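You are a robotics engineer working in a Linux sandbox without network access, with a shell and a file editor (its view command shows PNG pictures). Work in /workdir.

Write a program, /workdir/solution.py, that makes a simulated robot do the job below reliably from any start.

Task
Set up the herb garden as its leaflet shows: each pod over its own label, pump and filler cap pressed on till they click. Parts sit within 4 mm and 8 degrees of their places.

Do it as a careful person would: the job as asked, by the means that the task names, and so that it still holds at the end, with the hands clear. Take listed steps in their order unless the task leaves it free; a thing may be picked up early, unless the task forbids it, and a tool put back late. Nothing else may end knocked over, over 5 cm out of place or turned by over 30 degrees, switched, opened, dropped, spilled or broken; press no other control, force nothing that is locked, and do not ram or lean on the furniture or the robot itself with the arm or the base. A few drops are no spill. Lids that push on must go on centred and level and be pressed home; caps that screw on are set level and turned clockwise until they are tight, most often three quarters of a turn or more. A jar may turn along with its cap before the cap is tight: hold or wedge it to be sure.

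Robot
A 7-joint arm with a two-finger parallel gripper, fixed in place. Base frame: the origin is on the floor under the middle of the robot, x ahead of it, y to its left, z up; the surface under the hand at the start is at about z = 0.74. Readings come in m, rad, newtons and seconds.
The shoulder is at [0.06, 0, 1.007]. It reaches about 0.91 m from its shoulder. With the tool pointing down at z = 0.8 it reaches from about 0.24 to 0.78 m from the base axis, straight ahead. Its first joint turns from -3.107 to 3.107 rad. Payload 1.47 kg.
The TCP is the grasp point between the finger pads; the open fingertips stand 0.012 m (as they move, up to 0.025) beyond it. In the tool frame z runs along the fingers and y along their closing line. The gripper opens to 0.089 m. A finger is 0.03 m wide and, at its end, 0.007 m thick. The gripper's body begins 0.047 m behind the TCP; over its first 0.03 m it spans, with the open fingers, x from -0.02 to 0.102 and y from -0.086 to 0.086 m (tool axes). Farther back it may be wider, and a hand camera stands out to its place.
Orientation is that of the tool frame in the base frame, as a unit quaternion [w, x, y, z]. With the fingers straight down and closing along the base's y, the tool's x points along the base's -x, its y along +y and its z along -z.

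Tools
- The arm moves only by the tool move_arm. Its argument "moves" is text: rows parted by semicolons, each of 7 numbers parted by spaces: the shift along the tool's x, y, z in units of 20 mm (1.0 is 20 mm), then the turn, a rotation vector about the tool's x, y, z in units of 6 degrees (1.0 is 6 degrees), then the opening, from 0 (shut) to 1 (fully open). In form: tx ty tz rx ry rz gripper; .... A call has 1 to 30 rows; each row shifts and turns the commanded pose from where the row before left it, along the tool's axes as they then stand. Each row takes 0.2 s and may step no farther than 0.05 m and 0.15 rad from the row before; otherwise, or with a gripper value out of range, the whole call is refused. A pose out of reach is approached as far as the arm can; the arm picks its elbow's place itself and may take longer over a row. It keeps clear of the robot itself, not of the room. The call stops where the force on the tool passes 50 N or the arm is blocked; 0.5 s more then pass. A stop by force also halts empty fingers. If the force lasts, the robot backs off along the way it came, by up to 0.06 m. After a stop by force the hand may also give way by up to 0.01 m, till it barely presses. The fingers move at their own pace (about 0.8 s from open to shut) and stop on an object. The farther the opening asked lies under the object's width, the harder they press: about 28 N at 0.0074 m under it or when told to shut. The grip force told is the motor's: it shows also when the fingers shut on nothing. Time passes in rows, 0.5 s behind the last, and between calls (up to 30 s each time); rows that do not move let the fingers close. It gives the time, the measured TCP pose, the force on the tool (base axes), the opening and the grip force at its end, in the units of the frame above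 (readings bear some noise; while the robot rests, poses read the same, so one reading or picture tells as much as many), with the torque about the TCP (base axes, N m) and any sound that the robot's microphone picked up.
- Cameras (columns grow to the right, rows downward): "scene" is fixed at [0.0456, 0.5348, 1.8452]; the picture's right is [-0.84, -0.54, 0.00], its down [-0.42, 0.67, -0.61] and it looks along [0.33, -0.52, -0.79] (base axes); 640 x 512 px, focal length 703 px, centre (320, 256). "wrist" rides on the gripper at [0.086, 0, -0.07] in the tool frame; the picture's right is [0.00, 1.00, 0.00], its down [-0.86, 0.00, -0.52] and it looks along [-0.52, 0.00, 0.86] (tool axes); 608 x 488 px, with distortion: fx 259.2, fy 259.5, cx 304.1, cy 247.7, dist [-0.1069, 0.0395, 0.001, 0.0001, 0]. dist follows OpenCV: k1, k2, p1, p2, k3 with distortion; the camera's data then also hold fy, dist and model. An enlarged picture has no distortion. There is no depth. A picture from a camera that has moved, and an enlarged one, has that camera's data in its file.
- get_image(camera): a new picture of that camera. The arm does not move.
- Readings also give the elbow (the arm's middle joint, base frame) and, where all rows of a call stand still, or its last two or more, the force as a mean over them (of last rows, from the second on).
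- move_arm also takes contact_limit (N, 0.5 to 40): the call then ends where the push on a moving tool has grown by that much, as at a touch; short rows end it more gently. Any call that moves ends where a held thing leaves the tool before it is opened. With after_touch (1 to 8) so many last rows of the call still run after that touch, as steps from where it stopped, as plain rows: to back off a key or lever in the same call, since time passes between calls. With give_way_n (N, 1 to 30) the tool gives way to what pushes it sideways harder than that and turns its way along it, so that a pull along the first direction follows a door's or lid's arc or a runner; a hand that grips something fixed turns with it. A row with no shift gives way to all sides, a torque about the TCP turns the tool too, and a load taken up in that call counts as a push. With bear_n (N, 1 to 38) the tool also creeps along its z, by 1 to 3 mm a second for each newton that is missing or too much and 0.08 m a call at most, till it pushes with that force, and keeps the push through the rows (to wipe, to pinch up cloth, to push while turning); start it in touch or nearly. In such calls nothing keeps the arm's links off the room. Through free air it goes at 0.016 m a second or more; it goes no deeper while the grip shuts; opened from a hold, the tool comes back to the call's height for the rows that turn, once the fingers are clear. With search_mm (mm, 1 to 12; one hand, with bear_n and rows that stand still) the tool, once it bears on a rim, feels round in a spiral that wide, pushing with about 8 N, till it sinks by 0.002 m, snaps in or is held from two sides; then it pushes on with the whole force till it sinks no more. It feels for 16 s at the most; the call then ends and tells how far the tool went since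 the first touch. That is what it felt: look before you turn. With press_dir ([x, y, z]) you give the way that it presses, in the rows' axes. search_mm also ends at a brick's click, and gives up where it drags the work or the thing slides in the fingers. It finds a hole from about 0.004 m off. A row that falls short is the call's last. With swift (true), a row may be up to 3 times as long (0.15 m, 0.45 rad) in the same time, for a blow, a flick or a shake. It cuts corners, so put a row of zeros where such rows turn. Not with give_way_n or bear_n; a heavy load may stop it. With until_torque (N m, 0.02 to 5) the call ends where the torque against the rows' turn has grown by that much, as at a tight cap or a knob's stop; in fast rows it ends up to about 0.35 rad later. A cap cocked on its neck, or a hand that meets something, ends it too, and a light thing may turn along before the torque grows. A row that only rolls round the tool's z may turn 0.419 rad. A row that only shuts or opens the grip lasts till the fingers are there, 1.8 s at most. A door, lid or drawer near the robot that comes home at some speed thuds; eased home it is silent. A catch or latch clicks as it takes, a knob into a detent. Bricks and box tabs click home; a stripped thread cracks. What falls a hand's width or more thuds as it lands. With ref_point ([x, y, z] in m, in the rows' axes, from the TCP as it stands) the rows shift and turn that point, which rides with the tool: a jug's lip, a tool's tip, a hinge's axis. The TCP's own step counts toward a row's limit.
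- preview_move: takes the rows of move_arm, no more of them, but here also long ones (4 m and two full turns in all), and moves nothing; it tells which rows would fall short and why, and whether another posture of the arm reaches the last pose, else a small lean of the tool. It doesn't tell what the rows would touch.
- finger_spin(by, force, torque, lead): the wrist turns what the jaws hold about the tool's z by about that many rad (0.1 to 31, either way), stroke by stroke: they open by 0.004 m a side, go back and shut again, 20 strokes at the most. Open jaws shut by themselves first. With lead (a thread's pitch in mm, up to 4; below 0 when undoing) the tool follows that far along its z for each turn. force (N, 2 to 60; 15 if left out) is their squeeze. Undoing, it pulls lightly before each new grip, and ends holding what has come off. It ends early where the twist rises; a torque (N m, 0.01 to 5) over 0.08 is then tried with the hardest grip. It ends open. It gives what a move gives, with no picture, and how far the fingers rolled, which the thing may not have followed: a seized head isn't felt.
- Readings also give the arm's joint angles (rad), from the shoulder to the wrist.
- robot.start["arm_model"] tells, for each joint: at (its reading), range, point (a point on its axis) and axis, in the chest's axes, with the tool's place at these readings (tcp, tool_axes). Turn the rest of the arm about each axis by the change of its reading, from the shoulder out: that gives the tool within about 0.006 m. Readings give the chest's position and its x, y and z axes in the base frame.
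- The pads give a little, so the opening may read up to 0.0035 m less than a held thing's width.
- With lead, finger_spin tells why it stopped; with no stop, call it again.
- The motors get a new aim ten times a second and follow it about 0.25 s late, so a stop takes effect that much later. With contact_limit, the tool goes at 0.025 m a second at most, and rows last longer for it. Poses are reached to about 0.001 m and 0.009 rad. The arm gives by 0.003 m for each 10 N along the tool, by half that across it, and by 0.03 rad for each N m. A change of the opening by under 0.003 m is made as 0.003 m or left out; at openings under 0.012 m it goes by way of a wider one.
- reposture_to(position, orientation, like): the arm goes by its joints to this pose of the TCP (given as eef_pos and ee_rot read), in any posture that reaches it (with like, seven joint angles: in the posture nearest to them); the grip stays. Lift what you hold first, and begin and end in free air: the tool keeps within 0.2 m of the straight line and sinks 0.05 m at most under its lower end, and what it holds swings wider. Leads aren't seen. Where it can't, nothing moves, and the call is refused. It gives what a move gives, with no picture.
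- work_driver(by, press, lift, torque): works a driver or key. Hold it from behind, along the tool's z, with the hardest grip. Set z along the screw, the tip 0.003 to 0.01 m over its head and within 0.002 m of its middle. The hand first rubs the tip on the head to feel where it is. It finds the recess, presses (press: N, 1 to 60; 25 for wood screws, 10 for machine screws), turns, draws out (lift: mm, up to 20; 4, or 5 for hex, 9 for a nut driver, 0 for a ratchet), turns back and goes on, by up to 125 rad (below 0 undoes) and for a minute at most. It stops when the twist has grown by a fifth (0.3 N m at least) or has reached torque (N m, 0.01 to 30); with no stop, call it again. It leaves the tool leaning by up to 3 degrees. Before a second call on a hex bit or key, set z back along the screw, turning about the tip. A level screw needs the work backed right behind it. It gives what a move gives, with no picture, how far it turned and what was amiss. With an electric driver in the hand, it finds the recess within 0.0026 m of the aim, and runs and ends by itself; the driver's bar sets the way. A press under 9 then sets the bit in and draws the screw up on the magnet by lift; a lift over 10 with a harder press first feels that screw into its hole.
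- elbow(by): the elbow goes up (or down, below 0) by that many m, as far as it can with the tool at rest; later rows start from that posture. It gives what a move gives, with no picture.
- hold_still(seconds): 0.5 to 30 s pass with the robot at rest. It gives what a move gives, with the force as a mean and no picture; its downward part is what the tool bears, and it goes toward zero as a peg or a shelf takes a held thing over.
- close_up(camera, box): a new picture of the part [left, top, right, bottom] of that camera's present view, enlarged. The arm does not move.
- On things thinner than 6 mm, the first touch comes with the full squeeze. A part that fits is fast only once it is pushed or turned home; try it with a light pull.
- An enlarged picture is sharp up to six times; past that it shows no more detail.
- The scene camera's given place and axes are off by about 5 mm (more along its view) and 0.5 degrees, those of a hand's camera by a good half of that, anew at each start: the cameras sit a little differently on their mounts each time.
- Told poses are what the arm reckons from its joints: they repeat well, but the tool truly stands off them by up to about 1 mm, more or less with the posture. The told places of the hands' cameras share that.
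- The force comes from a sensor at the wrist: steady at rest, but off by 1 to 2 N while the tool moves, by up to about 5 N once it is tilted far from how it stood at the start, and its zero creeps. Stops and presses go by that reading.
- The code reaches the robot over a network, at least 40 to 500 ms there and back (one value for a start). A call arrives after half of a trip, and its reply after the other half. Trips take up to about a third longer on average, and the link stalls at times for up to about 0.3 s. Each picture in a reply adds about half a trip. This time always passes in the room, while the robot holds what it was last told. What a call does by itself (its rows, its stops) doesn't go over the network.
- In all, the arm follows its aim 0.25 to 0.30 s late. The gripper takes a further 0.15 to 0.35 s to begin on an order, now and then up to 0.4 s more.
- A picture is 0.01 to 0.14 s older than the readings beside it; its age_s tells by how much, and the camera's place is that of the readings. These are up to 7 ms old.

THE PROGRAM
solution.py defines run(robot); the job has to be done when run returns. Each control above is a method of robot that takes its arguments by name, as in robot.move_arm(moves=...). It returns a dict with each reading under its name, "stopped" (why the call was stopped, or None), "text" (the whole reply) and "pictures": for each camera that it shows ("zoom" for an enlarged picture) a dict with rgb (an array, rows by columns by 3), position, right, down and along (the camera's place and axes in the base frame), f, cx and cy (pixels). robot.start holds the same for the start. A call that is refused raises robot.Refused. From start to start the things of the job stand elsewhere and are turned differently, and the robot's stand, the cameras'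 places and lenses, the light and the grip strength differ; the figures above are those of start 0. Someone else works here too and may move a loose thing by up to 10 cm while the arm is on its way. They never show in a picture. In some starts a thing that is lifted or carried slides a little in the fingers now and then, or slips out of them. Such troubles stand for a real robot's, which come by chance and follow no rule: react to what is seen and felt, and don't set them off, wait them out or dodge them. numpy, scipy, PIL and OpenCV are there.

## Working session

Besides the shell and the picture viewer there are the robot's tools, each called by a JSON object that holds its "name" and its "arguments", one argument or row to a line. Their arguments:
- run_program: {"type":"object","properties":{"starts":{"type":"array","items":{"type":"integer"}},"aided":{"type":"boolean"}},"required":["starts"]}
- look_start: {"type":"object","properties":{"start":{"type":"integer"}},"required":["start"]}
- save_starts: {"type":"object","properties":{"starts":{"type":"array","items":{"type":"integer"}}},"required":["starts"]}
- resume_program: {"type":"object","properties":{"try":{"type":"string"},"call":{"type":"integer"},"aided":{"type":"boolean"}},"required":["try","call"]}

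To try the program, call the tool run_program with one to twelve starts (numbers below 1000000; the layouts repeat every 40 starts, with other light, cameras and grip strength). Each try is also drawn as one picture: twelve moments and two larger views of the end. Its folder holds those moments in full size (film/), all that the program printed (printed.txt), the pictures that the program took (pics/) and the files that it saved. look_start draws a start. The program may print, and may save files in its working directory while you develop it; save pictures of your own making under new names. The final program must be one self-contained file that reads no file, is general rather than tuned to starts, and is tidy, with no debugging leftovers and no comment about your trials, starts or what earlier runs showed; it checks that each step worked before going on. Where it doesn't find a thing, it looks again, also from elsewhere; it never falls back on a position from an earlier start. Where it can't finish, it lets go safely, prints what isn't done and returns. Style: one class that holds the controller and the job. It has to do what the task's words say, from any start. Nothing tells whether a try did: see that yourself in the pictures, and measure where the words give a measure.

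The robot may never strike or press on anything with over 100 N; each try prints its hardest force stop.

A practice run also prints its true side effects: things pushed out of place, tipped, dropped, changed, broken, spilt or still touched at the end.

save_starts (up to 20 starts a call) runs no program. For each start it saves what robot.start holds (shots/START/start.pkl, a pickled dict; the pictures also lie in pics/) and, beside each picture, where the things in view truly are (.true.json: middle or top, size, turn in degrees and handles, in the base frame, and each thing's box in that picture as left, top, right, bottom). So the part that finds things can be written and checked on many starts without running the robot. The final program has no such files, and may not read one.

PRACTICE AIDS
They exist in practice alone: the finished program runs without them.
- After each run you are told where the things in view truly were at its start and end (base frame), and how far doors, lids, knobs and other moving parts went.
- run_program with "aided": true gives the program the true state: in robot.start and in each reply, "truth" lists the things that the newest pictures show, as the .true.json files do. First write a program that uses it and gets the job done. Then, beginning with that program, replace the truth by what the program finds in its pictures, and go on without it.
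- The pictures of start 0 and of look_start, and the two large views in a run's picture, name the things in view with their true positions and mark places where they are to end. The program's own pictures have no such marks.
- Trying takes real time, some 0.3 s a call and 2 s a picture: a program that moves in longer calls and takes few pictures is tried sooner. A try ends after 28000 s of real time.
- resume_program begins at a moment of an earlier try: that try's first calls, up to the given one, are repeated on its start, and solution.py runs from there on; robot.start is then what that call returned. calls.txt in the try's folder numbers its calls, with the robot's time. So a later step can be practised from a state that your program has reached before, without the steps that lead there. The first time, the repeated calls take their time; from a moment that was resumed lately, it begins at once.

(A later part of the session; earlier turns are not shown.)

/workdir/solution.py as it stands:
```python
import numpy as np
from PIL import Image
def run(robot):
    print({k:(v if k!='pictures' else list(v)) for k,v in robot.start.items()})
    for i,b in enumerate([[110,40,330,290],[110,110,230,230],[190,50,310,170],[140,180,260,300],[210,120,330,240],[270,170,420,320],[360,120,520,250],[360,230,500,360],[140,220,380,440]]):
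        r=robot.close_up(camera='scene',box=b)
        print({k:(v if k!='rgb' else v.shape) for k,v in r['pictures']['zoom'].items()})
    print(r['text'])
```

```bash
cd /workdir; cat > /tmp/m2.py <<'EOF'
import json,collections
d=collections.defaultdict(list)
for k in range(20):
    T={}
    for c in ('scene','wrist'):
        for t in json.load(open(f'shots/{k}/pics/000_{c}.true.json'))['things']:
            T[(t['name'],tuple(t['centre']))]=t
    for t in T.values(): d[t['name']].append((k,t))
for n,l in d.items():
    print(n,len(l),set(tuple(t['size']) for k,t in l))
    print('  '+'; '.join(f"{k}:{t['centre'][0]:.3f},{t['centre'][1]:.3f},{t['foot_top_z'][0]:.3f} {t['yaw']:.0f}"+(f" T{t['tilt']}" if t['tilt'] else '') for k,t in l))
EOF
python3 /tmp/m2.py
```

```text
level float 20 {(0.02, 0.02, 0.078)}
  0:0.334,-0.463,0.748 -95; 1:0.366,-0.516,0.748 25; 2:0.649,-0.431,0.748 141; 3:0.405,-0.641,0.736 -179 T90; 4:0.316,-0.519,0.748 30; 5:0.277,-0.362,0.748 -128; 6:0.465,-0.554,0.748 -131; 7:0.332,-0.369,0.748 26; 8:0.313,-0.454,0.748 64; 9:0.367,-0.363,0.748 -64; 10:0.331,-0.583,0.748 141; 11:0.480,-0.539,0.748 64; 12:0.296,-0.391,0.748 150; 13:0.217,-0.493,0.737 0 T90; 14:0.376,-0.330,0.748 -108; 15:0.318,-0.530,0.748 -33; 16:0.322,-0.488,0.748 66; 17:0.398,-0.602,0.740 149; 18:0.479,-0.397,0.748 108; 19:0.561,-0.574,0.748 157
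planter deck 20 {(0.291, 0.101, 0.026)}
  0:0.283,-0.220,0.748 -90; 1:0.317,-0.154,0.748 89; 2:0.443,-0.028,0.748 -76; 3:0.383,-0.220,0.748 -90; 4:0.383,-0.170,0.748 -90; 5:0.333,-0.120,0.748 -90; 6:0.383,-0.220,0.748 -90; 7:0.333,-0.070,0.748 -90; 8:0.283,-0.220,0.748 -90; 9:0.383,-0.120,0.748 -90; 10:0.383,-0.270,0.748 -90; 11:0.448,-0.279,0.748 100; 12:0.283,-0.170,0.748 -90; 13:0.283,-0.070,0.748 -90; 14:0.403,-0.039,0.748 75; 15:0.283,-0.170,0.748 -90; 16:0.333,-0.120,0.748 -90; 17:0.383,-0.220,0.748 -90; 18:0.433,-0.120,0.748 -90; 19:0.433,-0.220,0.748 -90
grow basket 60 {(0.052, 0.052, 0.05)}
  0:0.282,0.079,0.748 87; 0:0.407,0.129,0.748 -1; 0:0.460,0.032,0.748 168; 1:0.214,0.165,0.748 -71; 1:0.632,0.188,0.719 78 T75; 1:0.470,0.130,0.748 -90; 2:0.367,0.261,0.748 -57; 2:0.453,0.264,0.748 -114; 2:0.550,0.256,0.748 12; 3:0.513,-0.009,0.748 130; 3:0.364,0.100,0.748 46; 3:0.530,0.078,0.748 -117; 4:0.314,0.147,0.748 -115; 4:0.452,0.164,0.748 -90; 4:0.538,0.150,0.748 -90; 5:0.564,0.098,0.748 178; 5:0.282,0.189,0.748 69; 5:0.677,0.133,0.724 85 T75; 6:0.377,0.110,0.748 -68; 6:0.630,0.136,0.748 -101; 6:0.538,0.100,0.748 -90; 7:0.274,0.251,0.748 -5; 7:0.387,0.270,0.748 -176; 7:0.488,0.250,0.748 -90; 8:0.272,0.119,0.748 127; 8:0.353,0.100,0.748 -90; 8:0.438,0.100,0.748 -90; 9:0.351,0.130,0.748 -141; 9:0.441,0.212,0.748 -118; 9:0.538,0.200,0.748 -90; 10:0.355,0.069,0.748 45; 10:0.453,0.050,0.748 -90; 10:0.548,-0.064,0.748 67; 11:0.392,0.039,0.748 98; 11:0.503,0.050,0.748 -90; 11:0.610,0.024,0.748 51; 12:0.217,0.160,0.748 -111; 12:0.353,0.150,0.748 -90; 12:0.465,0.126,0.748 11; 13:0.229,0.204,0.748 95; 13:0.353,0.250,0.748 -90; 13:0.472,0.208,0.748 97; 14:0.368,0.250,0.748 -90; 14:0.462,0.215,0.748 -156; 14:0.562,0.272,0.748 158; 15:0.242,0.151,0.748 145; 15:0.353,0.150,0.748 -90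; 15:0.438,0.150,0.748 -90; 16:0.328,0.228,0.748 0; 16:0.403,0.200,0.748 -90; 16:0.490,0.149,0.748 159; 17:0.326,0.108,0.748 -88; 17:0.454,0.090,0.748 39; 17:0.538,0.100,0.748 -90; 18:0.428,0.196,0.748 56; 18:0.627,0.100,0.748 66; 18:0.656,0.215,0.748 174; 19:0.418,0.100,0.748 -90; 19:0.503,0.100,0.748 -90; 19:0.588,0.100,0.748 -90
basil pod 20 {(0.03, 0.03, 0.055)}
  0:0.688,0.063,0.740 -116; 1:0.528,0.098,0.748 -90; 2:0.732,0.167,0.748 76; 3:0.674,0.113,0.748 -173; 4:0.684,0.011,0.748 -127; 5:0.672,0.058,0.732 72 T57; 6:0.469,0.081,0.748 98; 7:0.679,0.299,0.731 97 T86; 8:0.577,-0.017,0.748 -127; 9:0.703,0.017,0.740 -137; 10:0.707,-0.088,0.740 25; 11:0.772,-0.144,0.733 -90 T86; 12:0.542,0.157,0.748 -19; 13:0.369,-0.047,0.748 -17; 14:0.682,0.011,0.748 -11; 15:0.639,0.100,0.740 62; 16:0.537,0.214,0.748 -168; 17:0.683,-0.191,0.748 -171; 18:0.730,-0.077,0.748 -8; 19:0.708,0.031,0.748 12
sprouting dome 60 {(0.048, 0.048, 0.031)}
  0:0.339,-0.006,0.748 19; 0:0.599,-0.152,0.739 -101 T15; 0:0.603,0.051,0.738 62 T13; 1:0.213,0.016,0.748 155; 1:0.340,0.045,0.748 -77; 1:0.350,0.138,0.748 95; 2:0.577,0.179,0.748 -55; 2:0.503,0.165,0.748 -90; 2:0.666,0.140,0.748 -132; 3:0.323,0.015,0.748 145; 3:0.416,0.005,0.748 124; 3:0.615,0.028,0.748 -5; 4:0.368,0.065,0.748 -90; 4:0.453,0.065,0.748 -90; 4:0.580,0.038,0.748 -9; 5:0.331,0.074,0.748 83; 5:0.403,0.218,0.748 -127; 5:0.488,0.115,0.748 -90; 6:0.321,0.025,0.748 169; 6:0.699,-0.082,0.739 169 T15; 6:0.493,-0.012,0.748 115; 7:0.321,0.123,0.748 -27; 7:0.455,0.129,0.748 -50; 7:0.566,0.202,0.748 102; 8:0.274,-0.003,0.748 12; 8:0.353,0.015,0.748 -90; 8:0.460,-0.018,0.748 -6; 9:0.582,0.114,0.748 172; 9:0.451,0.101,0.748 77; 9:0.673,0.080,0.748 -167; 10:0.385,-0.056,0.748 -18; 10:0.463,-0.085,0.748 6; 10:0.696,-0.005,0.737 122 T17; 11:0.406,-0.061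,0.748 93; 11:0.523,-0.064,0.748 -143; 11:0.751,-0.023,0.739 167 T14; 12:0.216,0.059,0.748 19; 12:0.308,0.058,0.748 -93; 12:0.426,0.037,0.748 46; 13:0.229,0.126,0.748 135; 13:0.377,0.180,0.748 158; 13:0.596,0.247,0.737 -31 T16; 14:0.368,0.165,0.748 -90; 14:0.654,0.202,0.748 -172; 14:0.541,0.139,0.748 -4; 15:0.268,0.065,0.748 -90; 15:0.353,0.065,0.748 -90; 15:0.427,0.076,0.748 -74; 16:0.318,0.115,0.748 -90; 16:0.403,0.115,0.748 -90; 16:0.648,0.241,0.738 -31 T12; 17:0.337,0.031,0.748 105; 17:0.653,-0.023,0.748 76; 17:0.715,0.114,0.740 19; 18:0.377,0.093,0.748 -105; 18:0.579,0.185,0.748 -129; 18:0.548,0.085,0.748 -4; 19:0.397,-0.010,0.748 -126; 19:0.503,0.015,0.748 -90; 19:0.678,0.096,0.748 3
sage pod 20 {(0.03, 0.03, 0.055)}
  0:0.507,0.112,0.748 5; 1:0.439,0.017,0.748 40; 2:0.729,0.043,0.748 90; 3:0.725,0.060,0.733 89 T86; 4:0.457,0.006,0.748 -99; 5:0.665,-0.139,0.733 92 T81; 6:0.665,0.067,0.748 -111; 7:0.690,0.218,0.733 -116 T86; 8:0.366,-0.254,0.748 166; 9:0.713,-0.166,0.733 -96 T71; 10:0.712,-0.226,0.740 9; 11:0.678,-0.064,0.748 -90; 12:0.676,0.136,0.740 -125; 13:0.614,0.147,0.734 -42 T76; 14:0.549,0.195,0.748 -96; 15:0.542,0.011,0.748 160; 16:0.499,0.067,0.748 -163; 17:0.557,0.015,0.748 161; 18:0.472,0.114,0.748 17; 19:0.515,-0.192,0.748 166
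dill pod 20 {(0.03, 0.03, 0.055)}
  0:0.425,-0.032,0.748 153; 1:0.577,0.022,0.748 -79; 2:0.768,0.225,0.740 -172; 3:0.719,-0.181,0.733 -72 T49; 4:0.724,0.161,0.733 -93 T86; 5:0.592,0.229,0.748 87; 6:0.675,-0.194,0.748 180; 7:0.627,0.183,0.748 -179; 8:0.505,0.076,0.748 92; 9:0.600,0.186,0.748 8; 10:0.551,0.080,0.748 -162; 11:0.724,0.076,0.748 77; 12:0.586,0.030,0.748 -126; 13:0.428,0.110,0.748 169; 14:0.641,0.264,0.748 58; 15:0.502,0.151,0.748 -161; 16:0.631,0.121,0.748 21; 17:0.482,-0.029,0.748 -121; 18:0.783,0.174,0.740 145; 19:0.643,0.024,0.748 -79
lamp post 20 {(0.018, 0.018, 0.19)}
  0:0.358,-0.420,0.748 -90; 1:0.358,-0.370,0.748 -90; 2:0.508,-0.270,0.748 -90; 3:0.458,-0.420,0.748 -90; 4:0.458,-0.370,0.748 -90; 5:0.408,-0.320,0.748 -90; 6:0.458,-0.420,0.748 -90; 7:0.408,-0.270,0.748 -90; 8:0.358,-0.420,0.748 -90; 9:0.458,-0.320,0.748 -90; 10:0.458,-0.470,0.748 -90; 11:0.508,-0.470,0.748 -90; 12:0.358,-0.370,0.748 -90; 13:0.358,-0.270,0.748 -90; 14:0.458,-0.270,0.748 -90; 15:0.358,-0.370,0.748 -90; 16:0.408,-0.320,0.748 -90; 17:0.458,-0.420,0.748 -90; 18:0.508,-0.320,0.748 -90; 19:0.508,-0.420,0.748 -90
grow lamp 20 {(0.22, 0.108, 0.028)}
  0:0.476,-0.500,0.748 -87; 1:0.511,-0.479,0.748 -48; 2:0.618,-0.339,0.748 0; 3:0.568,-0.489,0.748 0; 4:0.568,-0.439,0.748 0; 5:0.560,-0.404,0.748 -172; 6:0.609,-0.528,0.748 -4; 7:0.489,-0.376,0.748 -171; 8:0.495,-0.522,0.748 -111; 9:0.526,-0.413,0.748 173; 10:0.614,-0.534,0.748 176; 11:0.662,-0.547,0.748 -42; 12:0.468,-0.439,0.748 0; 13:0.502,-0.355,0.748 99; 14:0.600,-0.373,0.748 -9; 15:0.504,-0.446,0.748 -169; 16:0.518,-0.389,0.748 0; 17:0.617,-0.535,0.748 10; 18:0.658,-0.372,0.748 162; 19:0.618,-0.489,0.748 0
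water pump 20 {(0.03, 0.03, 0.036)}
  0:0.268,-0.420,0.748 -90; 1:0.228,-0.361,0.748 24; 2:0.388,-0.280,0.748 51; 3:0.367,-0.440,0.748 22; 4:0.312,-0.352,0.748 -58; 5:0.270,-0.304,0.748 15; 6:0.521,-0.409,0.748 59; 7:0.637,-0.166,0.748 -66; 8:0.268,-0.420,0.748 -90; 9:0.368,-0.320,0.748 -90; 10:0.313,-0.477,0.748 135; 11:0.359,-0.468,0.748 -179; 12:0.368,-0.323,0.748 -11; 13:0.285,-0.252,0.748 -135; 14:0.683,-0.265,0.748 43; 15:0.261,-0.347,0.748 -176; 16:0.291,-0.305,0.748 28; 17:0.420,-0.402,0.748 1; 18:0.521,-0.031,0.748 82; 19:0.419,-0.439,0.748 72
filler cap 20 {(0.032, 0.032, 0.016)}
  0:0.294,-0.564,0.748 55; 1:0.297,-0.398,0.748 -136; 2:0.412,-0.446,0.738 -69 T26; 3:0.332,-0.503,0.748 -78; 4:0.437,-0.537,0.748 160; 5:0.354,-0.400,0.748 33; 6:0.412,-0.455,0.748 -46; 7:0.271,-0.372,0.748 -92; 8:0.222,-0.583,0.748 -26; 9:0.337,-0.502,0.738 44 T19; 10:0.398,-0.539,0.748 -107; 11:0.368,-0.571,0.748 -22; 12:0.513,-0.547,0.739 80 T23; 13:0.270,-0.402,0.748 -124; 14:0.440,-0.438,0.748 45; 15:0.316,-0.402,0.748 -101; 16:0.415,-0.495,0.740 -89 T27; 17:0.331,-0.589,0.748 -95; 18:0.608,-0.497,0.738 -73 T24; 19:0.464,-0.567,0.748 -129
garden kit board 7 {(0.74, 0.38, 0.032)}
  0:0.398,-0.220,0.740 -90; 2:0.548,-0.070,0.740 -90; 3:0.498,-0.220,0.740 -90; 4:0.498,-0.170,0.740 -90; 8:0.398,-0.220,0.740 -90; 10:0.498,-0.270,0.740 -90; 14:0.498,-0.070,0.740 -90
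planter tank 8 {(0.3, 0.145, 0.06)}
  1:0.475,-0.170,0.748 -90; 5:0.525,-0.120,0.748 -90; 7:0.525,-0.070,0.748 -90; 9:0.575,-0.120,0.748 -90; 12:0.475,-0.170,0.748 -90; 13:0.475,-0.070,0.748 -90; 15:0.475,-0.170,0.748 -90; 17:0.575,-0.220,0.748 -90
folded yellow t-shirt 3 {(0.189, 0.229, 0.021)}
  6:0.454,0.290,0.761 -89; 18:0.504,0.390,0.761 -89; 19:0.504,0.290,0.761 -89
egg cup 1 {(0.049, 0.049, 0.044)}
  16:0.553,-0.590,0.740 -90
```

View /tmp/sc0.png

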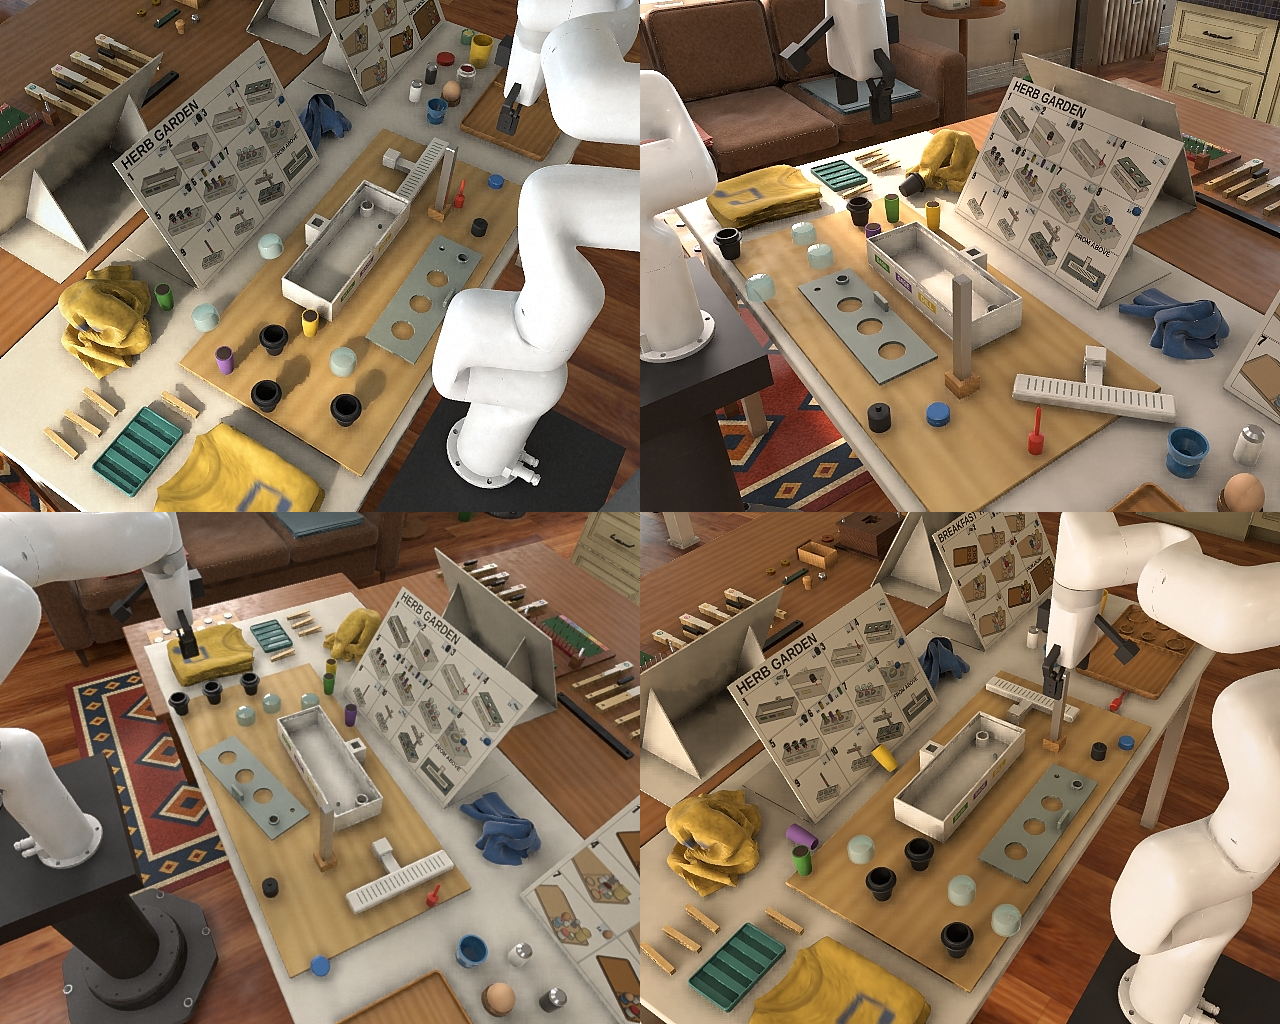

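View /tmp/sc1.png

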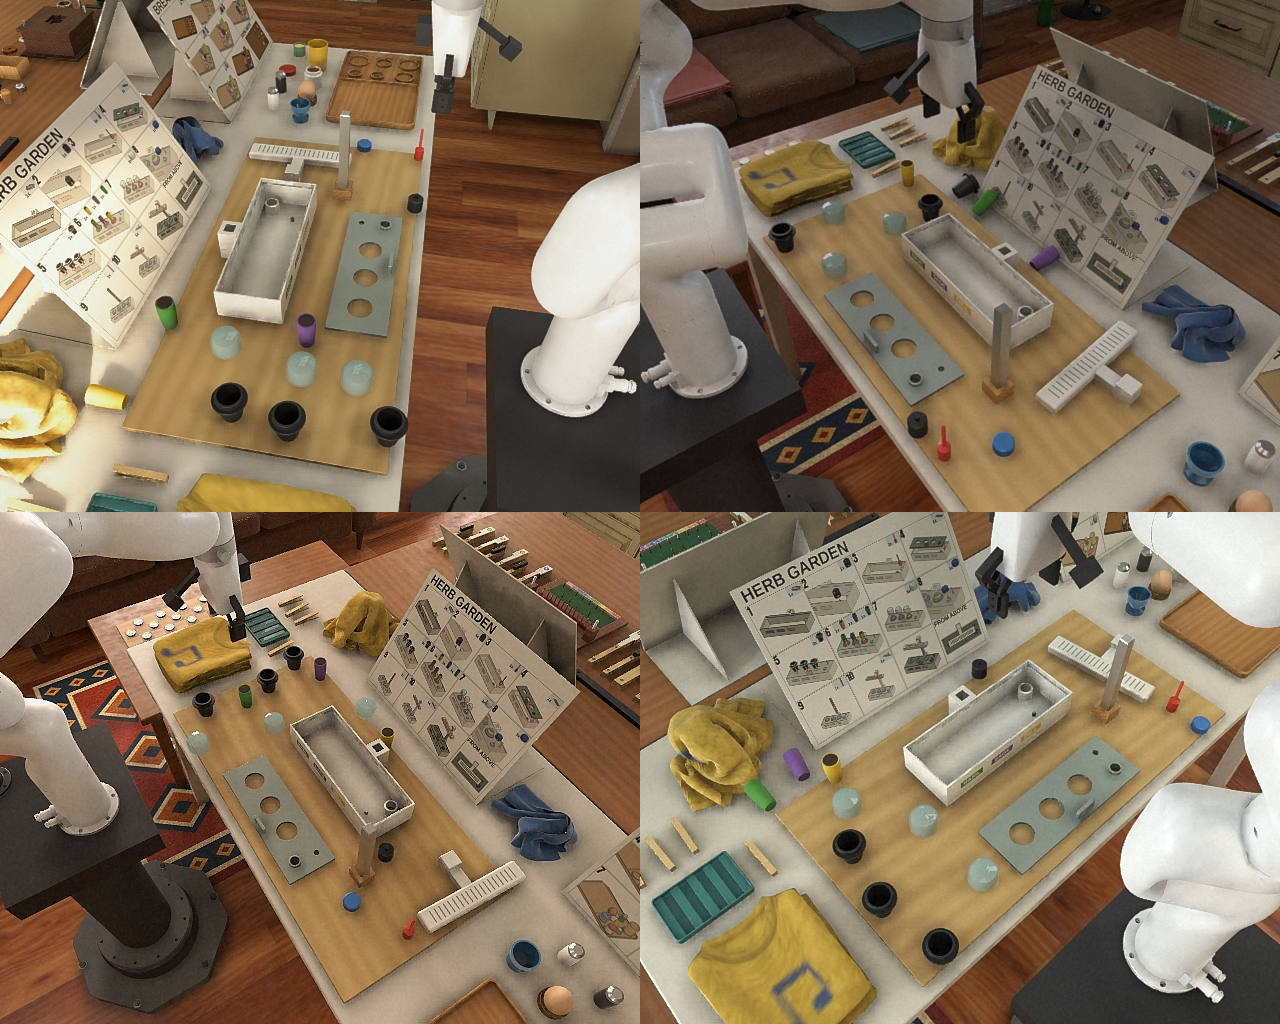

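View /tmp/sc2.png

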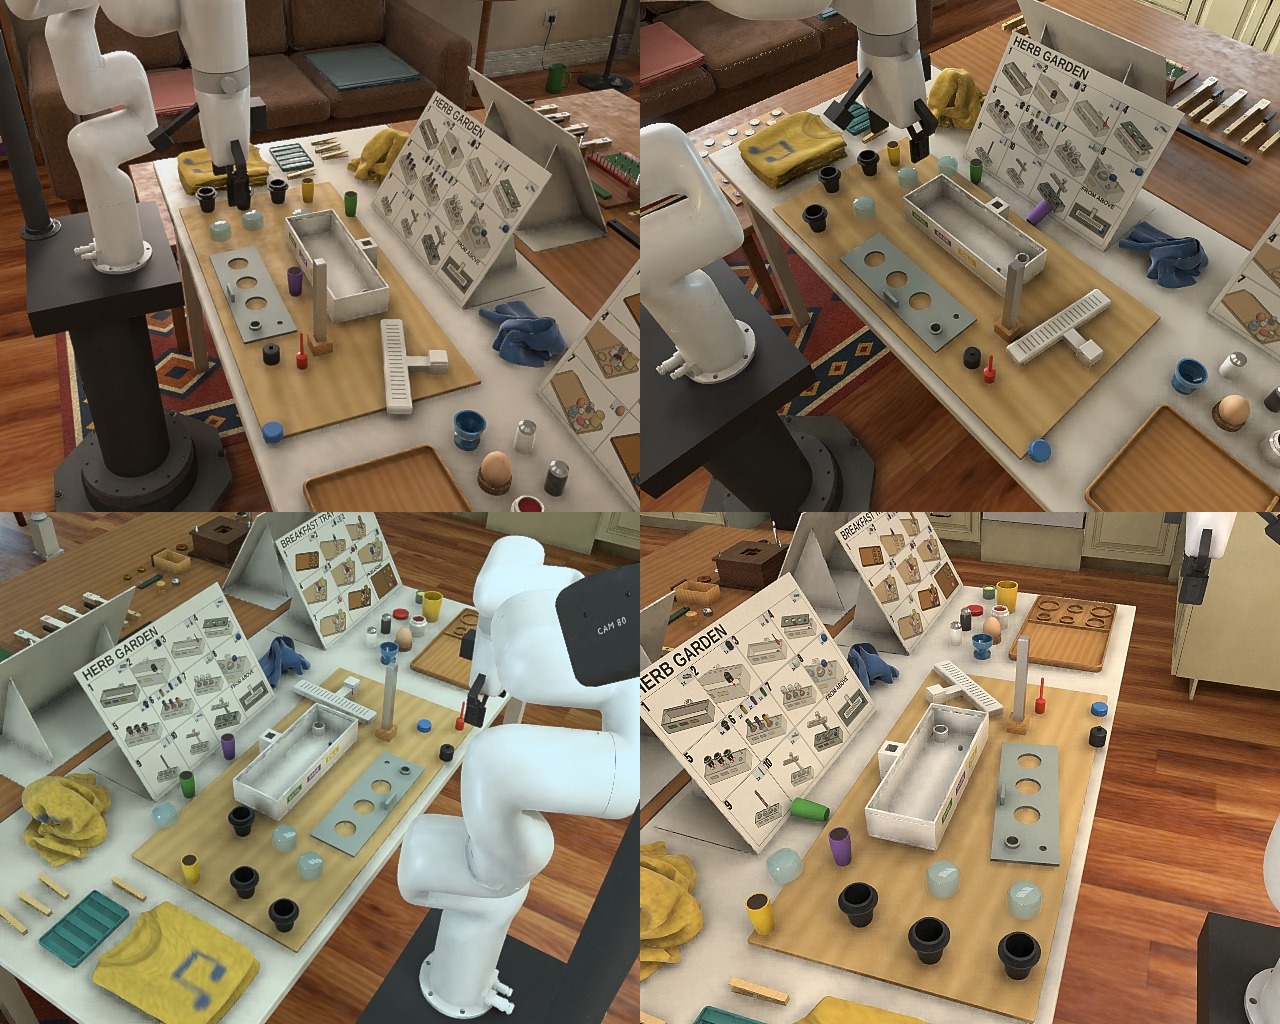

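View /tmp/sc3.png

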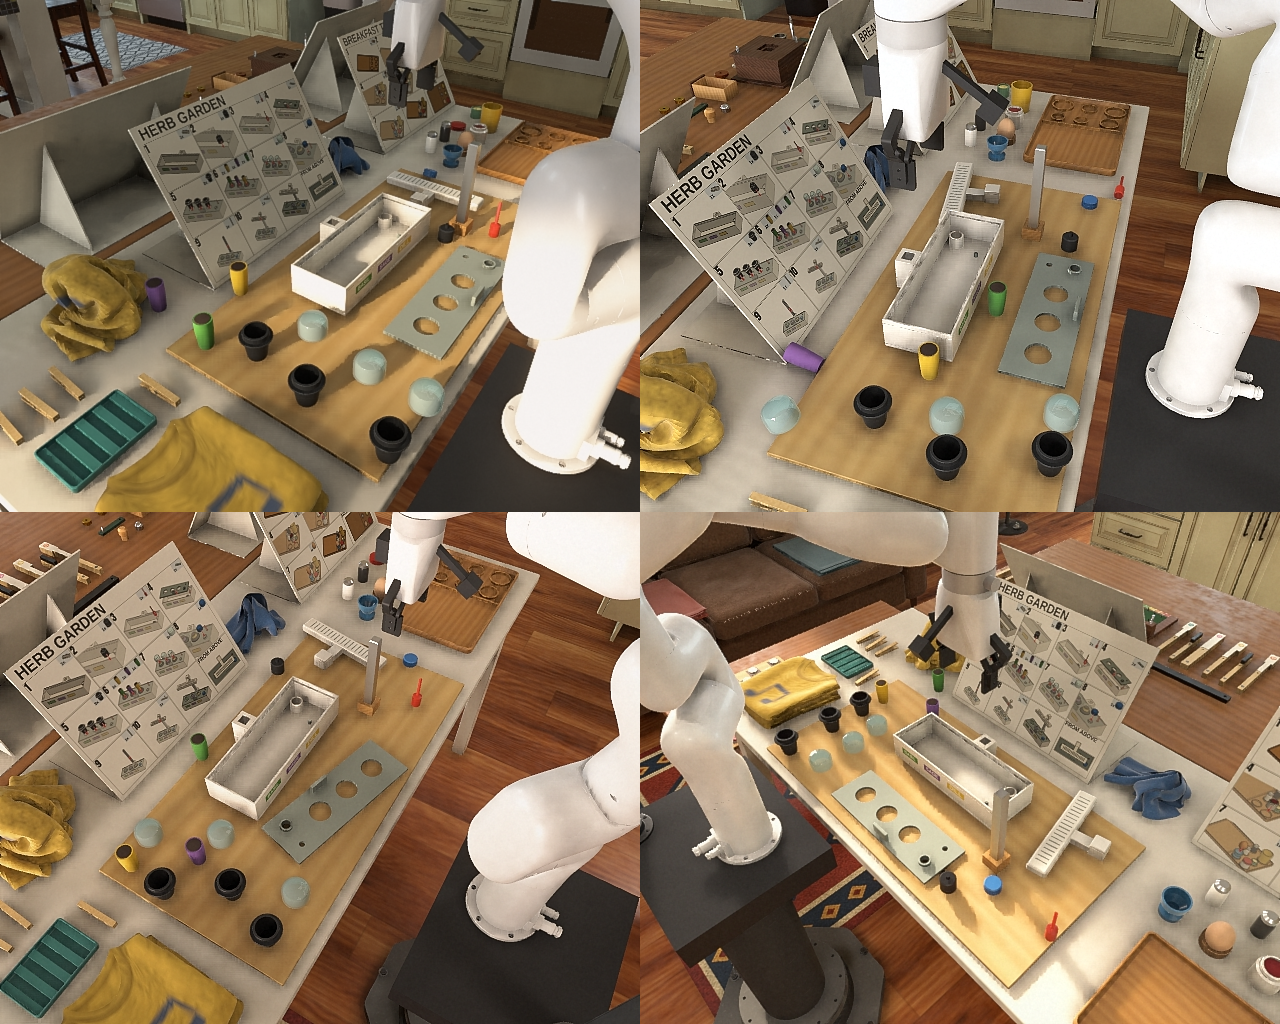

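View /tmp/sc4.png

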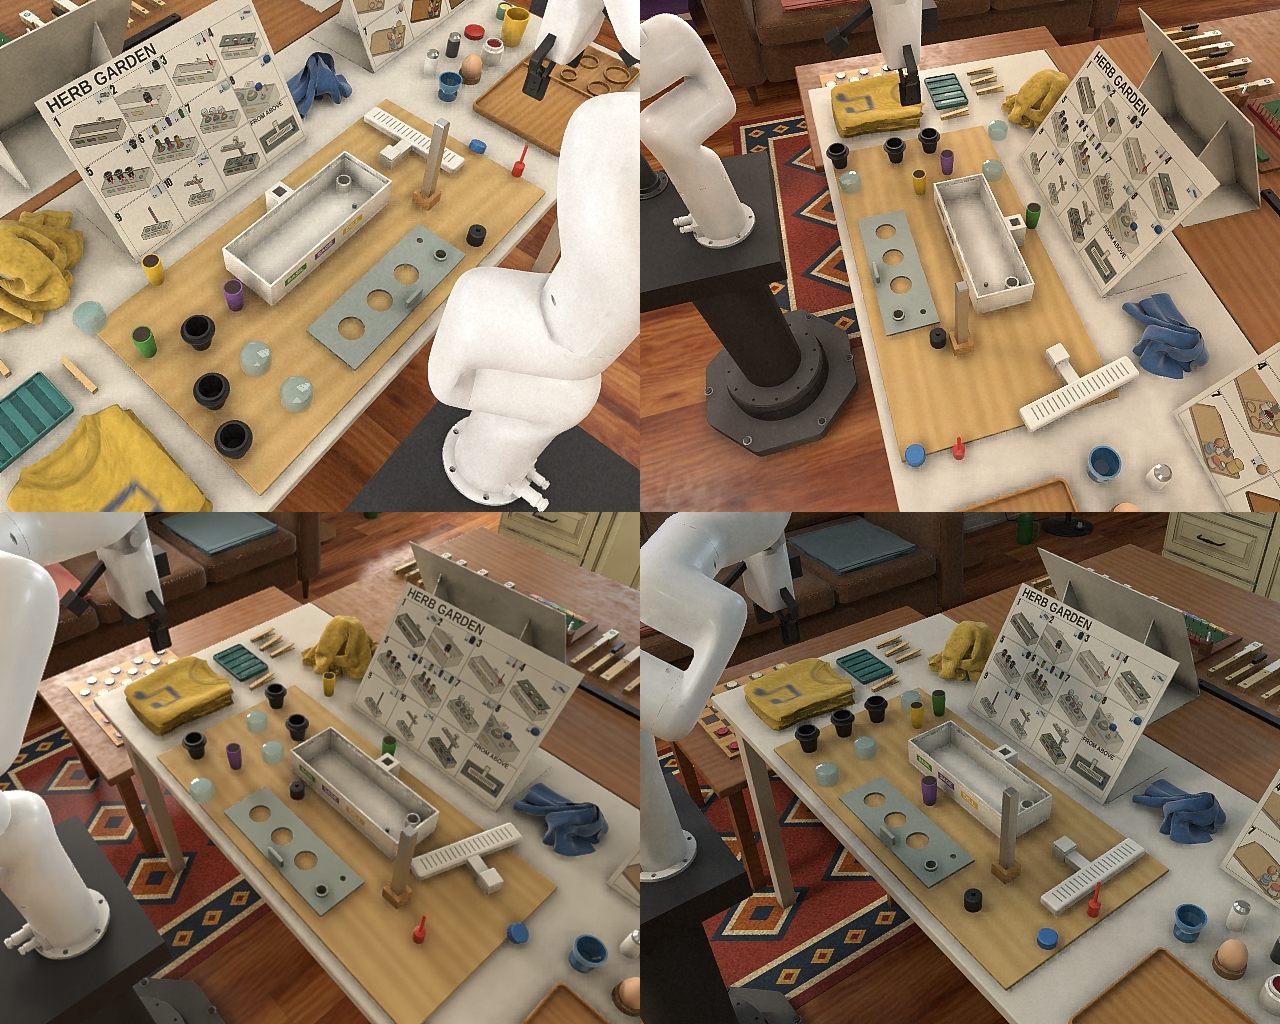

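```bash
cd /workdir; mkdir -p dev; cat > dev/lib0.py <<'EOF'
import time, pickle
import numpy as np
from scipy.spatial.transform import Rotation as Rot
def quat(q): return Rot.from_quat([q[1],q[2],q[3],q[0]]).as_matrix()
def rz(a): return Rot.from_euler('z',a,degrees=True).as_matrix()
def ry(a): return Rot.from_euler('y',a,degrees=True).as_matrix()
def rx(a): return Rot.from_euler('x',a,degrees=True).as_matrix()
DOWN=np.diag([-1.,1,-1])
CAMP=np.array([0.086,0,-0.07]); CAMT=np.degrees(np.arctan2(0.517,0.856))
class A:
    def __init__(s,robot):
        s.r=robot; s.g=1.0; s.take(robot.start); s.shots=[]
    def take(s,r):
        s.last=r
        if 'eef_pos' in r:
            s.p=np.array(r['eef_pos']); s.R=quat(r['ee_rot']); s.q=np.array(r['joint angles'])
        return r
    def rows(s,p,R,g,step=0.04,n=None):
        d=np.array(p)-s.p; w=Rot.from_matrix(s.R.T@R).as_rotvec()
        n=n or int(max(1,np.ceil(np.linalg.norm(d)/step),np.ceil(np.linalg.norm(w)/0.14)))
        out=[];Rc=s.R
        for i in range(n):
            out.append([*(Rc.T@d/n/0.02),*(w/n/np.radians(6)),g]); Rc=Rc@Rot.from_rotvec(w/n).as_matrix()
        return out
    def go(s,p,R=None,g=None,step=0.04,n=None,still=0,**k):
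        if g is not None: s.g=g
        rows=s.rows(p,s.R if R is None else R,s.g,step,n)+[[0]*6+[s.g]]*still
        for i in range(0,len(rows),30):
            t=time.time()
            r=s.take(s.r.move_arm(moves='; '.join(' '.join(f'{v:.5f}' for v in w) for w in rows[i:i+30]),**k))
            print('go',np.round(p,4),'err',np.round((s.p-p)*1e3,1),'rerr',None if R is None else np.round(np.degrees(Rot.from_matrix(s.R@R.T).as_rotvec()),2),'w',r['width'],r['gripper_force'],'F',r['wrist_force'],r['stopped'],r.get('sound'),'t',r['time_s'],f'{time.time()-t:.1f}s')
        return r
    def look(s,target,dist,yaw=0,lean=0,roll=0):
        R=rz(yaw)@rx(roll)@ry(CAMT-lean)@DOWN
        along=R@np.array([-0.517,0,0.856])
        return s.go(np.array(target)-along*dist-R@CAMP,R)
    def zoom(s,box,cam='wrist'):
        t=time.time(); r=s.r.close_up(camera=cam,box=[int(b) for b in box]); z=r['pictures']['zoom']; z['rgb']
        print('zoom',f'{time.time()-t:.1f}s',z['f'],z['cx'],z['cy'],z['rgb'].shape)
        return z
EOF
cat dev/lib0.py > solution.py; cat >> solution.py <<'EOF'
def run(robot):
    a=A(robot)
    r=a.go([0.35,-0.3,1.07],DOWN)
    print(r['text']); print(r.keys(), type(r['pictures']), list(r['pictures']))
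    t=time.time(); r['pictures']['wrist']['rgb']; print('access',time.time()-t)
    t=time.time(); r=robot.get_image(camera='wrist'); print(r.keys(),r['text'],time.time()-t)
    r=a.look([0.42,-0.2,0.75],0.40)
    a.zoom([152,122,456,366])
    r=a.look([0.42,0.0,0.75],0.40)
    r=a.look([0.42,-0.45,0.75],0.40)
    t=time.time(); r=robot.hold_still(seconds=0.5); print(r['text'],time.time()-t)
    t=time.time(); r=robot.reposture_to(position=[0.35,-0.2,1.05],orientation=[0,0,1,0]); print(r['text'],time.time()-t)
    t=time.time(); r=robot.preview_move(moves='-25 0 0 0 0 0 1'); print(r,time.time()-t)
    print([m for m in dir(robot) if not m.startswith('_')])
EOF
```

```text
(no output)
```

{"name": "run_program", "arguments": {
  "starts": [0]
}}

```text
start 0: the program crashed; ended at 1 s after 1 calls; force stops 0; side effects: none; picture: runs/003_start0/film.png
truly, at the start (base frame, m): level float middle [0.334, -0.463, 0.787], turned -95.0 degrees; planter deck middle [0.283, -0.22, 0.761], turned -90.0 degrees; grow basket middle [0.282, 0.079, 0.773], turned 87.0 degrees; basil pod middle [0.688, 0.063, 0.767], turned -116.0 degrees; sprouting dome middle [0.339, -0.006, 0.764], turned 19.0 degrees; grow basket middle [0.407, 0.129, 0.773], turned -1.0 degrees; sage pod middle [0.507, 0.112, 0.775], turned 5.0 degrees; sprouting dome middle [0.599, -0.152, 0.761], turned -101.0 degrees; grow basket middle [0.46, 0.032, 0.773], turned 168.0 degrees; dill pod middle [0.425, -0.032, 0.775], turned 153.0 degrees; sprouting dome middle [0.603, 0.051, 0.761], turned 62.0 degrees; lamp post middle [0.358, -0.42, 0.843], turned -90.0 degrees; grow lamp middle [0.476, -0.5, 0.762], turned -87.0 degrees; water pump middle [0.268, -0.42, 0.766], turned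 -90.0 degrees; filler cap middle [0.294, -0.564, 0.756], turned 55.0 degrees; garden kit board middle [0.398, -0.22, 0.756], turned -90.0 degrees
truly, at the end (base frame, m): level float middle [0.334, -0.463, 0.787], turned -95.0 degrees; planter deck middle [0.283, -0.22, 0.761], turned -90.0 degrees; grow basket middle [0.282, 0.079, 0.773], turned 87.0 degrees; basil pod middle [0.688, 0.063, 0.767], turned -116.0 degrees; sprouting dome middle [0.339, -0.006, 0.764], turned 19.0 degrees; grow basket middle [0.407, 0.129, 0.773], turned -1.0 degrees; sage pod middle [0.507, 0.112, 0.775], turned 5.0 degrees; sprouting dome middle [0.599, -0.152, 0.761], turned -101.0 degrees; grow basket middle [0.46, 0.032, 0.773], turned 168.0 degrees; dill pod middle [0.425, -0.032, 0.775], turned 153.0 degrees; sprouting dome middle [0.603, 0.051, 0.761], turned 62.0 degrees; lamp post middle [0.358, -0.42, 0.843], turned -90.0 degrees; grow lamp middle [0.476, -0.5, 0.762], turned -87.0 degrees; water pump middle [0.268, -0.42, 0.766], turned -90.0 degrees; filler cap middle [0.294, -0.564, 0.756], turned 55.0 degrees; planter tank middle [0.475, -0.22, 0.778], turned -90.0 degrees
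go [ 0.35 -0.3   1.07] err [ 0.1  1.  -0.5] rerr [-0.11  0.11 -0.11] w 0.0888 0.1 F [0.2, 0.1, 0.1] None None t 1.4 0.9s
time_s: 1.4
eef_pos: [0.3501, -0.299, 1.0695]
ee_rot: [-0.001, 0.001, 1.0, -0.001]
wrist_force: [0.2, 0.1, 0.1]
wrist_torque: [-0.01, 0.01, 0.0]
width: 0.0888
gripper_force: 0.1
joint angles: [-0.981, -0.215, 0.161, 1.97, 0.031, 1.382, 2.313]
elbow: [0.06, 0.0141, 1.3039]
joints allow a turn about the tool's z of: [0.698, -5.411]
chest position: [0.0001, -0.0, 1.007]
chest axes: [[1.0, 0.0, -0.0001], [0.0, 1.0, 0.0], [0.0001, 0.0, 1.0]]
dict_keys(['stopped', 'text', 'time_s', 'eef_pos', 'ee_rot', 'wrist_force', 'wrist_torque', 'width', 'gripper_force', 'joint angles', 'elbow', "joints allow a turn about the tool's z of", 'chest position', 'chest axes', 'pictures']) <class 'dict'> []
Traceback (most recent call last):
  File "solution.py", line 45, in run
    t=time.time(); r['pictures']['wrist']['rgb']; print('access',time.time()-t)
                   ~~~~~~~~~~~~~^^^^^^^^^
KeyError: 'wrist'
```

```bash
cd /workdir; cat dev/lib0.py > solution.py; cat >> solution.py <<'EOF'
def run(robot):
    a=A(robot)
    r=a.go([0.35,-0.3,1.07],DOWN)
    t=time.time(); r=robot.get_image(camera='wrist'); print(r.keys(),r['text'],time.time()-t)
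    r=a.look([0.42,-0.2,0.75],0.40); robot.get_image(camera='wrist')
    a.zoom([152,122,456,366])
    r=a.look([0.42,0.0,0.75],0.40); robot.get_image(camera='wrist')
    r=a.look([0.42,-0.45,0.75],0.40); robot.get_image(camera='wrist')
    t=time.time(); r=robot.hold_still(seconds=0.5); print(r['text'],time.time()-t)
    t=time.time(); r=robot.reposture_to(position=[0.35,-0.2,1.05],orientation=[0,0,1,0]); print(r['text'],time.time()-t)
    t=time.time(); r=robot.preview_move(moves='-25 0 0 0 0 0 1'); print(r,time.time()-t)
EOF
```

```text
(no output)
```

{"name": "run_program", "arguments": {
  "starts": [0],
  "aided": true
}}

```text
start 0: the program ran to its end; ended at 12 s after 12 calls; force stops 0; side effects: none; picture: runs/004_start0/film.png
truly, at the start (base frame, m): level float middle [0.334, -0.463, 0.787], turned -95.0 degrees; planter deck middle [0.283, -0.22, 0.761], turned -90.0 degrees; grow basket middle [0.282, 0.079, 0.773], turned 87.0 degrees; basil pod middle [0.688, 0.063, 0.767], turned -116.0 degrees; sprouting dome middle [0.339, -0.006, 0.764], turned 19.0 degrees; grow basket middle [0.407, 0.129, 0.773], turned -1.0 degrees; sage pod middle [0.507, 0.112, 0.775], turned 5.0 degrees; sprouting dome middle [0.599, -0.152, 0.761], turned -101.0 degrees; grow basket middle [0.46, 0.032, 0.773], turned 168.0 degrees; dill pod middle [0.425, -0.032, 0.775], turned 153.0 degrees; sprouting dome middle [0.603, 0.051, 0.761], turned 62.0 degrees; lamp post middle [0.358, -0.42, 0.843], turned -90.0 degrees; grow lamp middle [0.476, -0.5, 0.762], turned -87.0 degrees; water pump middle [0.268, -0.42, 0.766], turned -90.0 degrees; filler cap middle [0.294, -0.564, 0.756], turned 55.0 degrees; garden kit board middle [0.398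, -0.22, 0.756], turned -90.0 degrees
truly, at the end (base frame, m): level float middle [0.334, -0.463, 0.787], turned -95.0 degrees; planter deck middle [0.283, -0.22, 0.761], turned -90.0 degrees; grow basket middle [0.282, 0.079, 0.773], turned 87.0 degrees; basil pod middle [0.688, 0.063, 0.767], turned -116.0 degrees; sprouting dome middle [0.339, -0.006, 0.764], turned 19.0 degrees; grow basket middle [0.407, 0.129, 0.773], turned -1.0 degrees; sage pod middle [0.507, 0.112, 0.775], turned 5.0 degrees; sprouting dome middle [0.599, -0.152, 0.761], turned -101.0 degrees; grow basket middle [0.46, 0.032, 0.773], turned 168.0 degrees; dill pod middle [0.425, -0.032, 0.775], turned 153.0 degrees; sprouting dome middle [0.603, 0.051, 0.761], turned 62.0 degrees; lamp post middle [0.358, -0.42, 0.843], turned -90.0 degrees; grow lamp middle [0.476, -0.5, 0.762], turned -87.0 degrees; water pump middle [0.268, -0.42, 0.766], turned -90.0 degrees; filler cap middle [0.294, -0.564, 0.756], turned 55.0 degrees; planter tank middle [0.475, -0.22, 0.778], turned -90.0 degrees
ches the last pose from here)', 'would fall short': 'row 1 (row 1: the arm is stretched; short by 0.164 m and 0.0 rad; no clear posture reaches the last pose from here)', 'truth': [{'name': 'level float', 'centre': [0.334, -0.463, 0.787], 'size': [0.02, 0.02, 0.078], 'yaw': -95.0, 'tilt': 0, 'foot_top_z': [0.748, 0.826]}, {'name': 'planter deck', 'centre': [0.283, -0.22, 0.761], 'size': [0.291, 0.101, 0.026], 'yaw': -90.0, 'tilt': 0, 'foot_top_z': [0.748, 0.774]}, {'name': 'grow basket', 'centre': [0.282, 0.079, 0.773], 'size': [0.052, 0.052, 0.05], 'yaw': 87.0, 'tilt': 0, 'foot_top_z': [0.748, 0.798]}, {'name': 'basil pod', 'centre': [0.688, 0.063, 0.767], 'size': [0.03, 0.03, 0.055], 'yaw': -116.0,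 'tilt': 0, 'foot_top_z': [0.74, 0.795]}, {'name': 'sprouting dome', 'centre': [0.339, -0.006, 0.764], 'size': [0.048, 0.048, 0.031], 'yaw': 19.0, 'tilt': 0, 'foot_top_z': [0.748, 0.779]}, {'name': 'grow basket', 'centre': [0.407, 0.129, 0.773], 'size': [0.052, 0.052, 0.05], 'yaw': -1.0, 'tilt': 0, 'foot_top_z': [0.748, 0.798]}, {'name': 'sage pod', 'centre': [0.507, 0.112, 0.775], 'size': [0.03, 0.03, 0.055], 'yaw': 5.0, 'tilt': 0, 'foot_top_z': [0.748, 0.803]}, {'name': 'sprouting dome', 'centre': [0.599, -0.152, 0.761], 'size': [0.048, 0.048, 0.031], 'yaw': -101.0, 'tilt': 15, 'foot_top_z': [0.739, 0.784]}, {'name': 'grow basket', 'centre': [0.46, 0.032, 0.773], 'size': [0.052, 0.052, 0.05], 'yaw': 168.0, 'tilt': 0, 'foot_top_z': [0.748, 0.798]}, {'name': 'dill pod', 'centre': [0.425, -0.032, 0.775], 'size': [0.03, 0.03, 0.055], 'yaw': 153.0, 'tilt': 0, 'foot_top_z': [0.748, 0.803]}, {'name': 'sprouting dome', 'centre': [0.603, 0.051, 0.761], 'size': [0.048, 0.048, 0.031], 'yaw': 62.0, 'tilt': 13, 'foot_top_z': [0.738, 0.783]}, {'name': 'lamp post', 'centre': [0.358, -0.42, 0.843], 'size': [0.018, 0.018, 0.19], 'yaw': -90.0, 'tilt': 0, 'foot_top_z': [0.748, 0.938]}, {'name': 'grow lamp', 'centre': [0.476, -0.5, 0.762], 'size': [0.22, 0.108, 0.028], 'yaw': -87.0, 'tilt': 0, 'foot_top_z': [0.748, 0.776]}, {'name': 'water pump', 'centre': [0.268, -0.42, 0.766], 'size': [0.03, 0.03, 0.036], 'yaw': -90.0, 'tilt': 0, 'foot_top_z': [0.748, 0.784]}, {'name': 'filler cap', 'centre': [0.294, -0.564, 0.756], 'size': [0.032, 0.032, 0.016], 'yaw': 55.0, 'tilt': 0, 'foot_top_z': [0.748, 0.764]}, {'name': 'planter tank', 'centre': [0.475, -0.22, 0.778], 'size': [0.3, 0.145, 0.06], 'yaw': -90.0, 'tilt': 0, 'foot_top_z': [0.748, 0.808]}], 'pictures': {}} 0.47472381591796875
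```

```bash
cd /workdir; cut -c1-330 runs/004_start0/printed.txt; cat > dev/mont.py <<'EOF'
import sys
from PIL import Image, ImageDraw
def mont(files,out,cols=2,scale=1.0):
    ims=[Image.open(f).convert('RGB') for f in files]
    w=int(max(i.width for i in ims)*scale);h=int(max(i.height for i in ims)*scale)
    M=Image.new('RGB',(w*min(cols,len(ims)),h*((len(ims)+cols-1)//cols)))
    for k,i in enumerate(ims):
        i=i.resize((int(i.width*scale),int(i.height*scale)),Image.LANCZOS)
        ImageDraw.Draw(i).text((2,2),files[k].split('/')[-1][:-4],fill=(255,255,0))
        M.paste(i,((k%cols)*w,(k//cols)*h))
    M.save(out)
if __name__=='__main__':
    mont(sys.argv[3:],'/tmp/m.png',int(sys.argv[1]),float(sys.argv[2]))
EOF
ls runs/004_start0/pics; python3 dev/mont.py 2 1 runs/004_start0/pics/00[2-5]*.png; cat runs/004_start0/pics/003*.json
```

```text
go [ 0.35 -0.3   1.07] err [ 0.1  1.  -0.5] rerr [-0.11  0.11 -0.11] w 0.0888 0.1 F [0.2, 0.1, 0.1] None None t 1.4 0.8s
dict_keys(['stopped', 'text', 'taken', 'truth', 'pictures']) taken 0.6406981945037842
go [ 0.4574 -0.2     1.0456] err [-0.3 -1.3  2.1] rerr [ 0.   -0.28  0.  ] w 0.0888 0.1 F [0.0, 0.1, 1.6] None None t 2.9 0.9s
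zoom 0.5s 490.6 304.2 251.3 (486, 608, 3)
go [0.4574 0.     1.0456] err [-0.5 -0.3 -0.8] rerr [0.14 0.19 0.08] w 0.0888 0.0 F [0.4, -0.2, 0.6] None None t 5.0 1.0s
go [ 0.4574 -0.45    1.0456] err [-1.1 55.4 -1.5] rerr [0.17 0.19 0.19] w 0.0888 0.0 F [0.3, 0.3, 0.6] None None t 8.2 1.9s
time_s: 9.4
eef_pos: [0.4563, -0.3943, 1.0444]
ee_rot: [-0.27, -0.002, 0.963, 0.0]
wrist_force: [0.3, 0.1, 0.6]
mean force: [0.31, 0.26, 0.53]
wrist_torque: [-0.02, -0.02, 0.01]
width: 0.0888
gripper_force: 0.0
joint angles: [-0.471, 0.967, -0.628, 0.452, 0.084, 2.169, 2.222]
elbow: [0.282, -0.148, 1.1383]
chest position: [0.0001, -0.0, 1.007]
chest axes: [[1.0, 0.0, 0.0], [0.0, 1.0, 0.0], [0.0, 0.0, 1.0]] 0.6186575889587402
time_s: 12.2
eef_pos: [0.3495, -0.1998, 1.0499]
ee_rot: [0.002, 0.001, 1.0, 0.0]
wrist_force: [-0.2, 0.2, 0.1]
wrist_torque: [-0.03, -0.03, 0.0]
width: 0.0888
gripper_force: 0.0
joint angles: [-1.079, -0.475, 0.379, 2.22, 0.176, 1.368, 2.368]
elbow: [0.0341, 0.0891, 1.29]
chest position: [0.0001, -0.0, 1.007]
chest axes: [[1.0, 0.0, 0.0], [0.0, 1.0, 0.0], [0.0, 0.0, 1.0]] 1.713935375213623
{'stopped': None, 'text': 'would fall short: row 1 (row 1: the arm is stretched; short by 0.164 m and 0.0 rad; no clear posture reaches the last pose from here)', 'would fall short': 'row 1 (row 1: the arm is stretched; short by 0.164 m and 0.0 rad; no clear posture reaches the last pose from here)', 'truth': [{'name': 'level fl
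000_scene.json
000_scene.png
000_wrist.json
000_wrist.png
002_wrist.json
002_wrist.png
004_wrist.json
004_wrist.png
005_zoom.json
005_zoom.png
007_wrist.json
007_wrist.png
010_wrist.json
010_wrist.pngcat: 'runs/004_start0/pics/003*.json': No such file or directory
```

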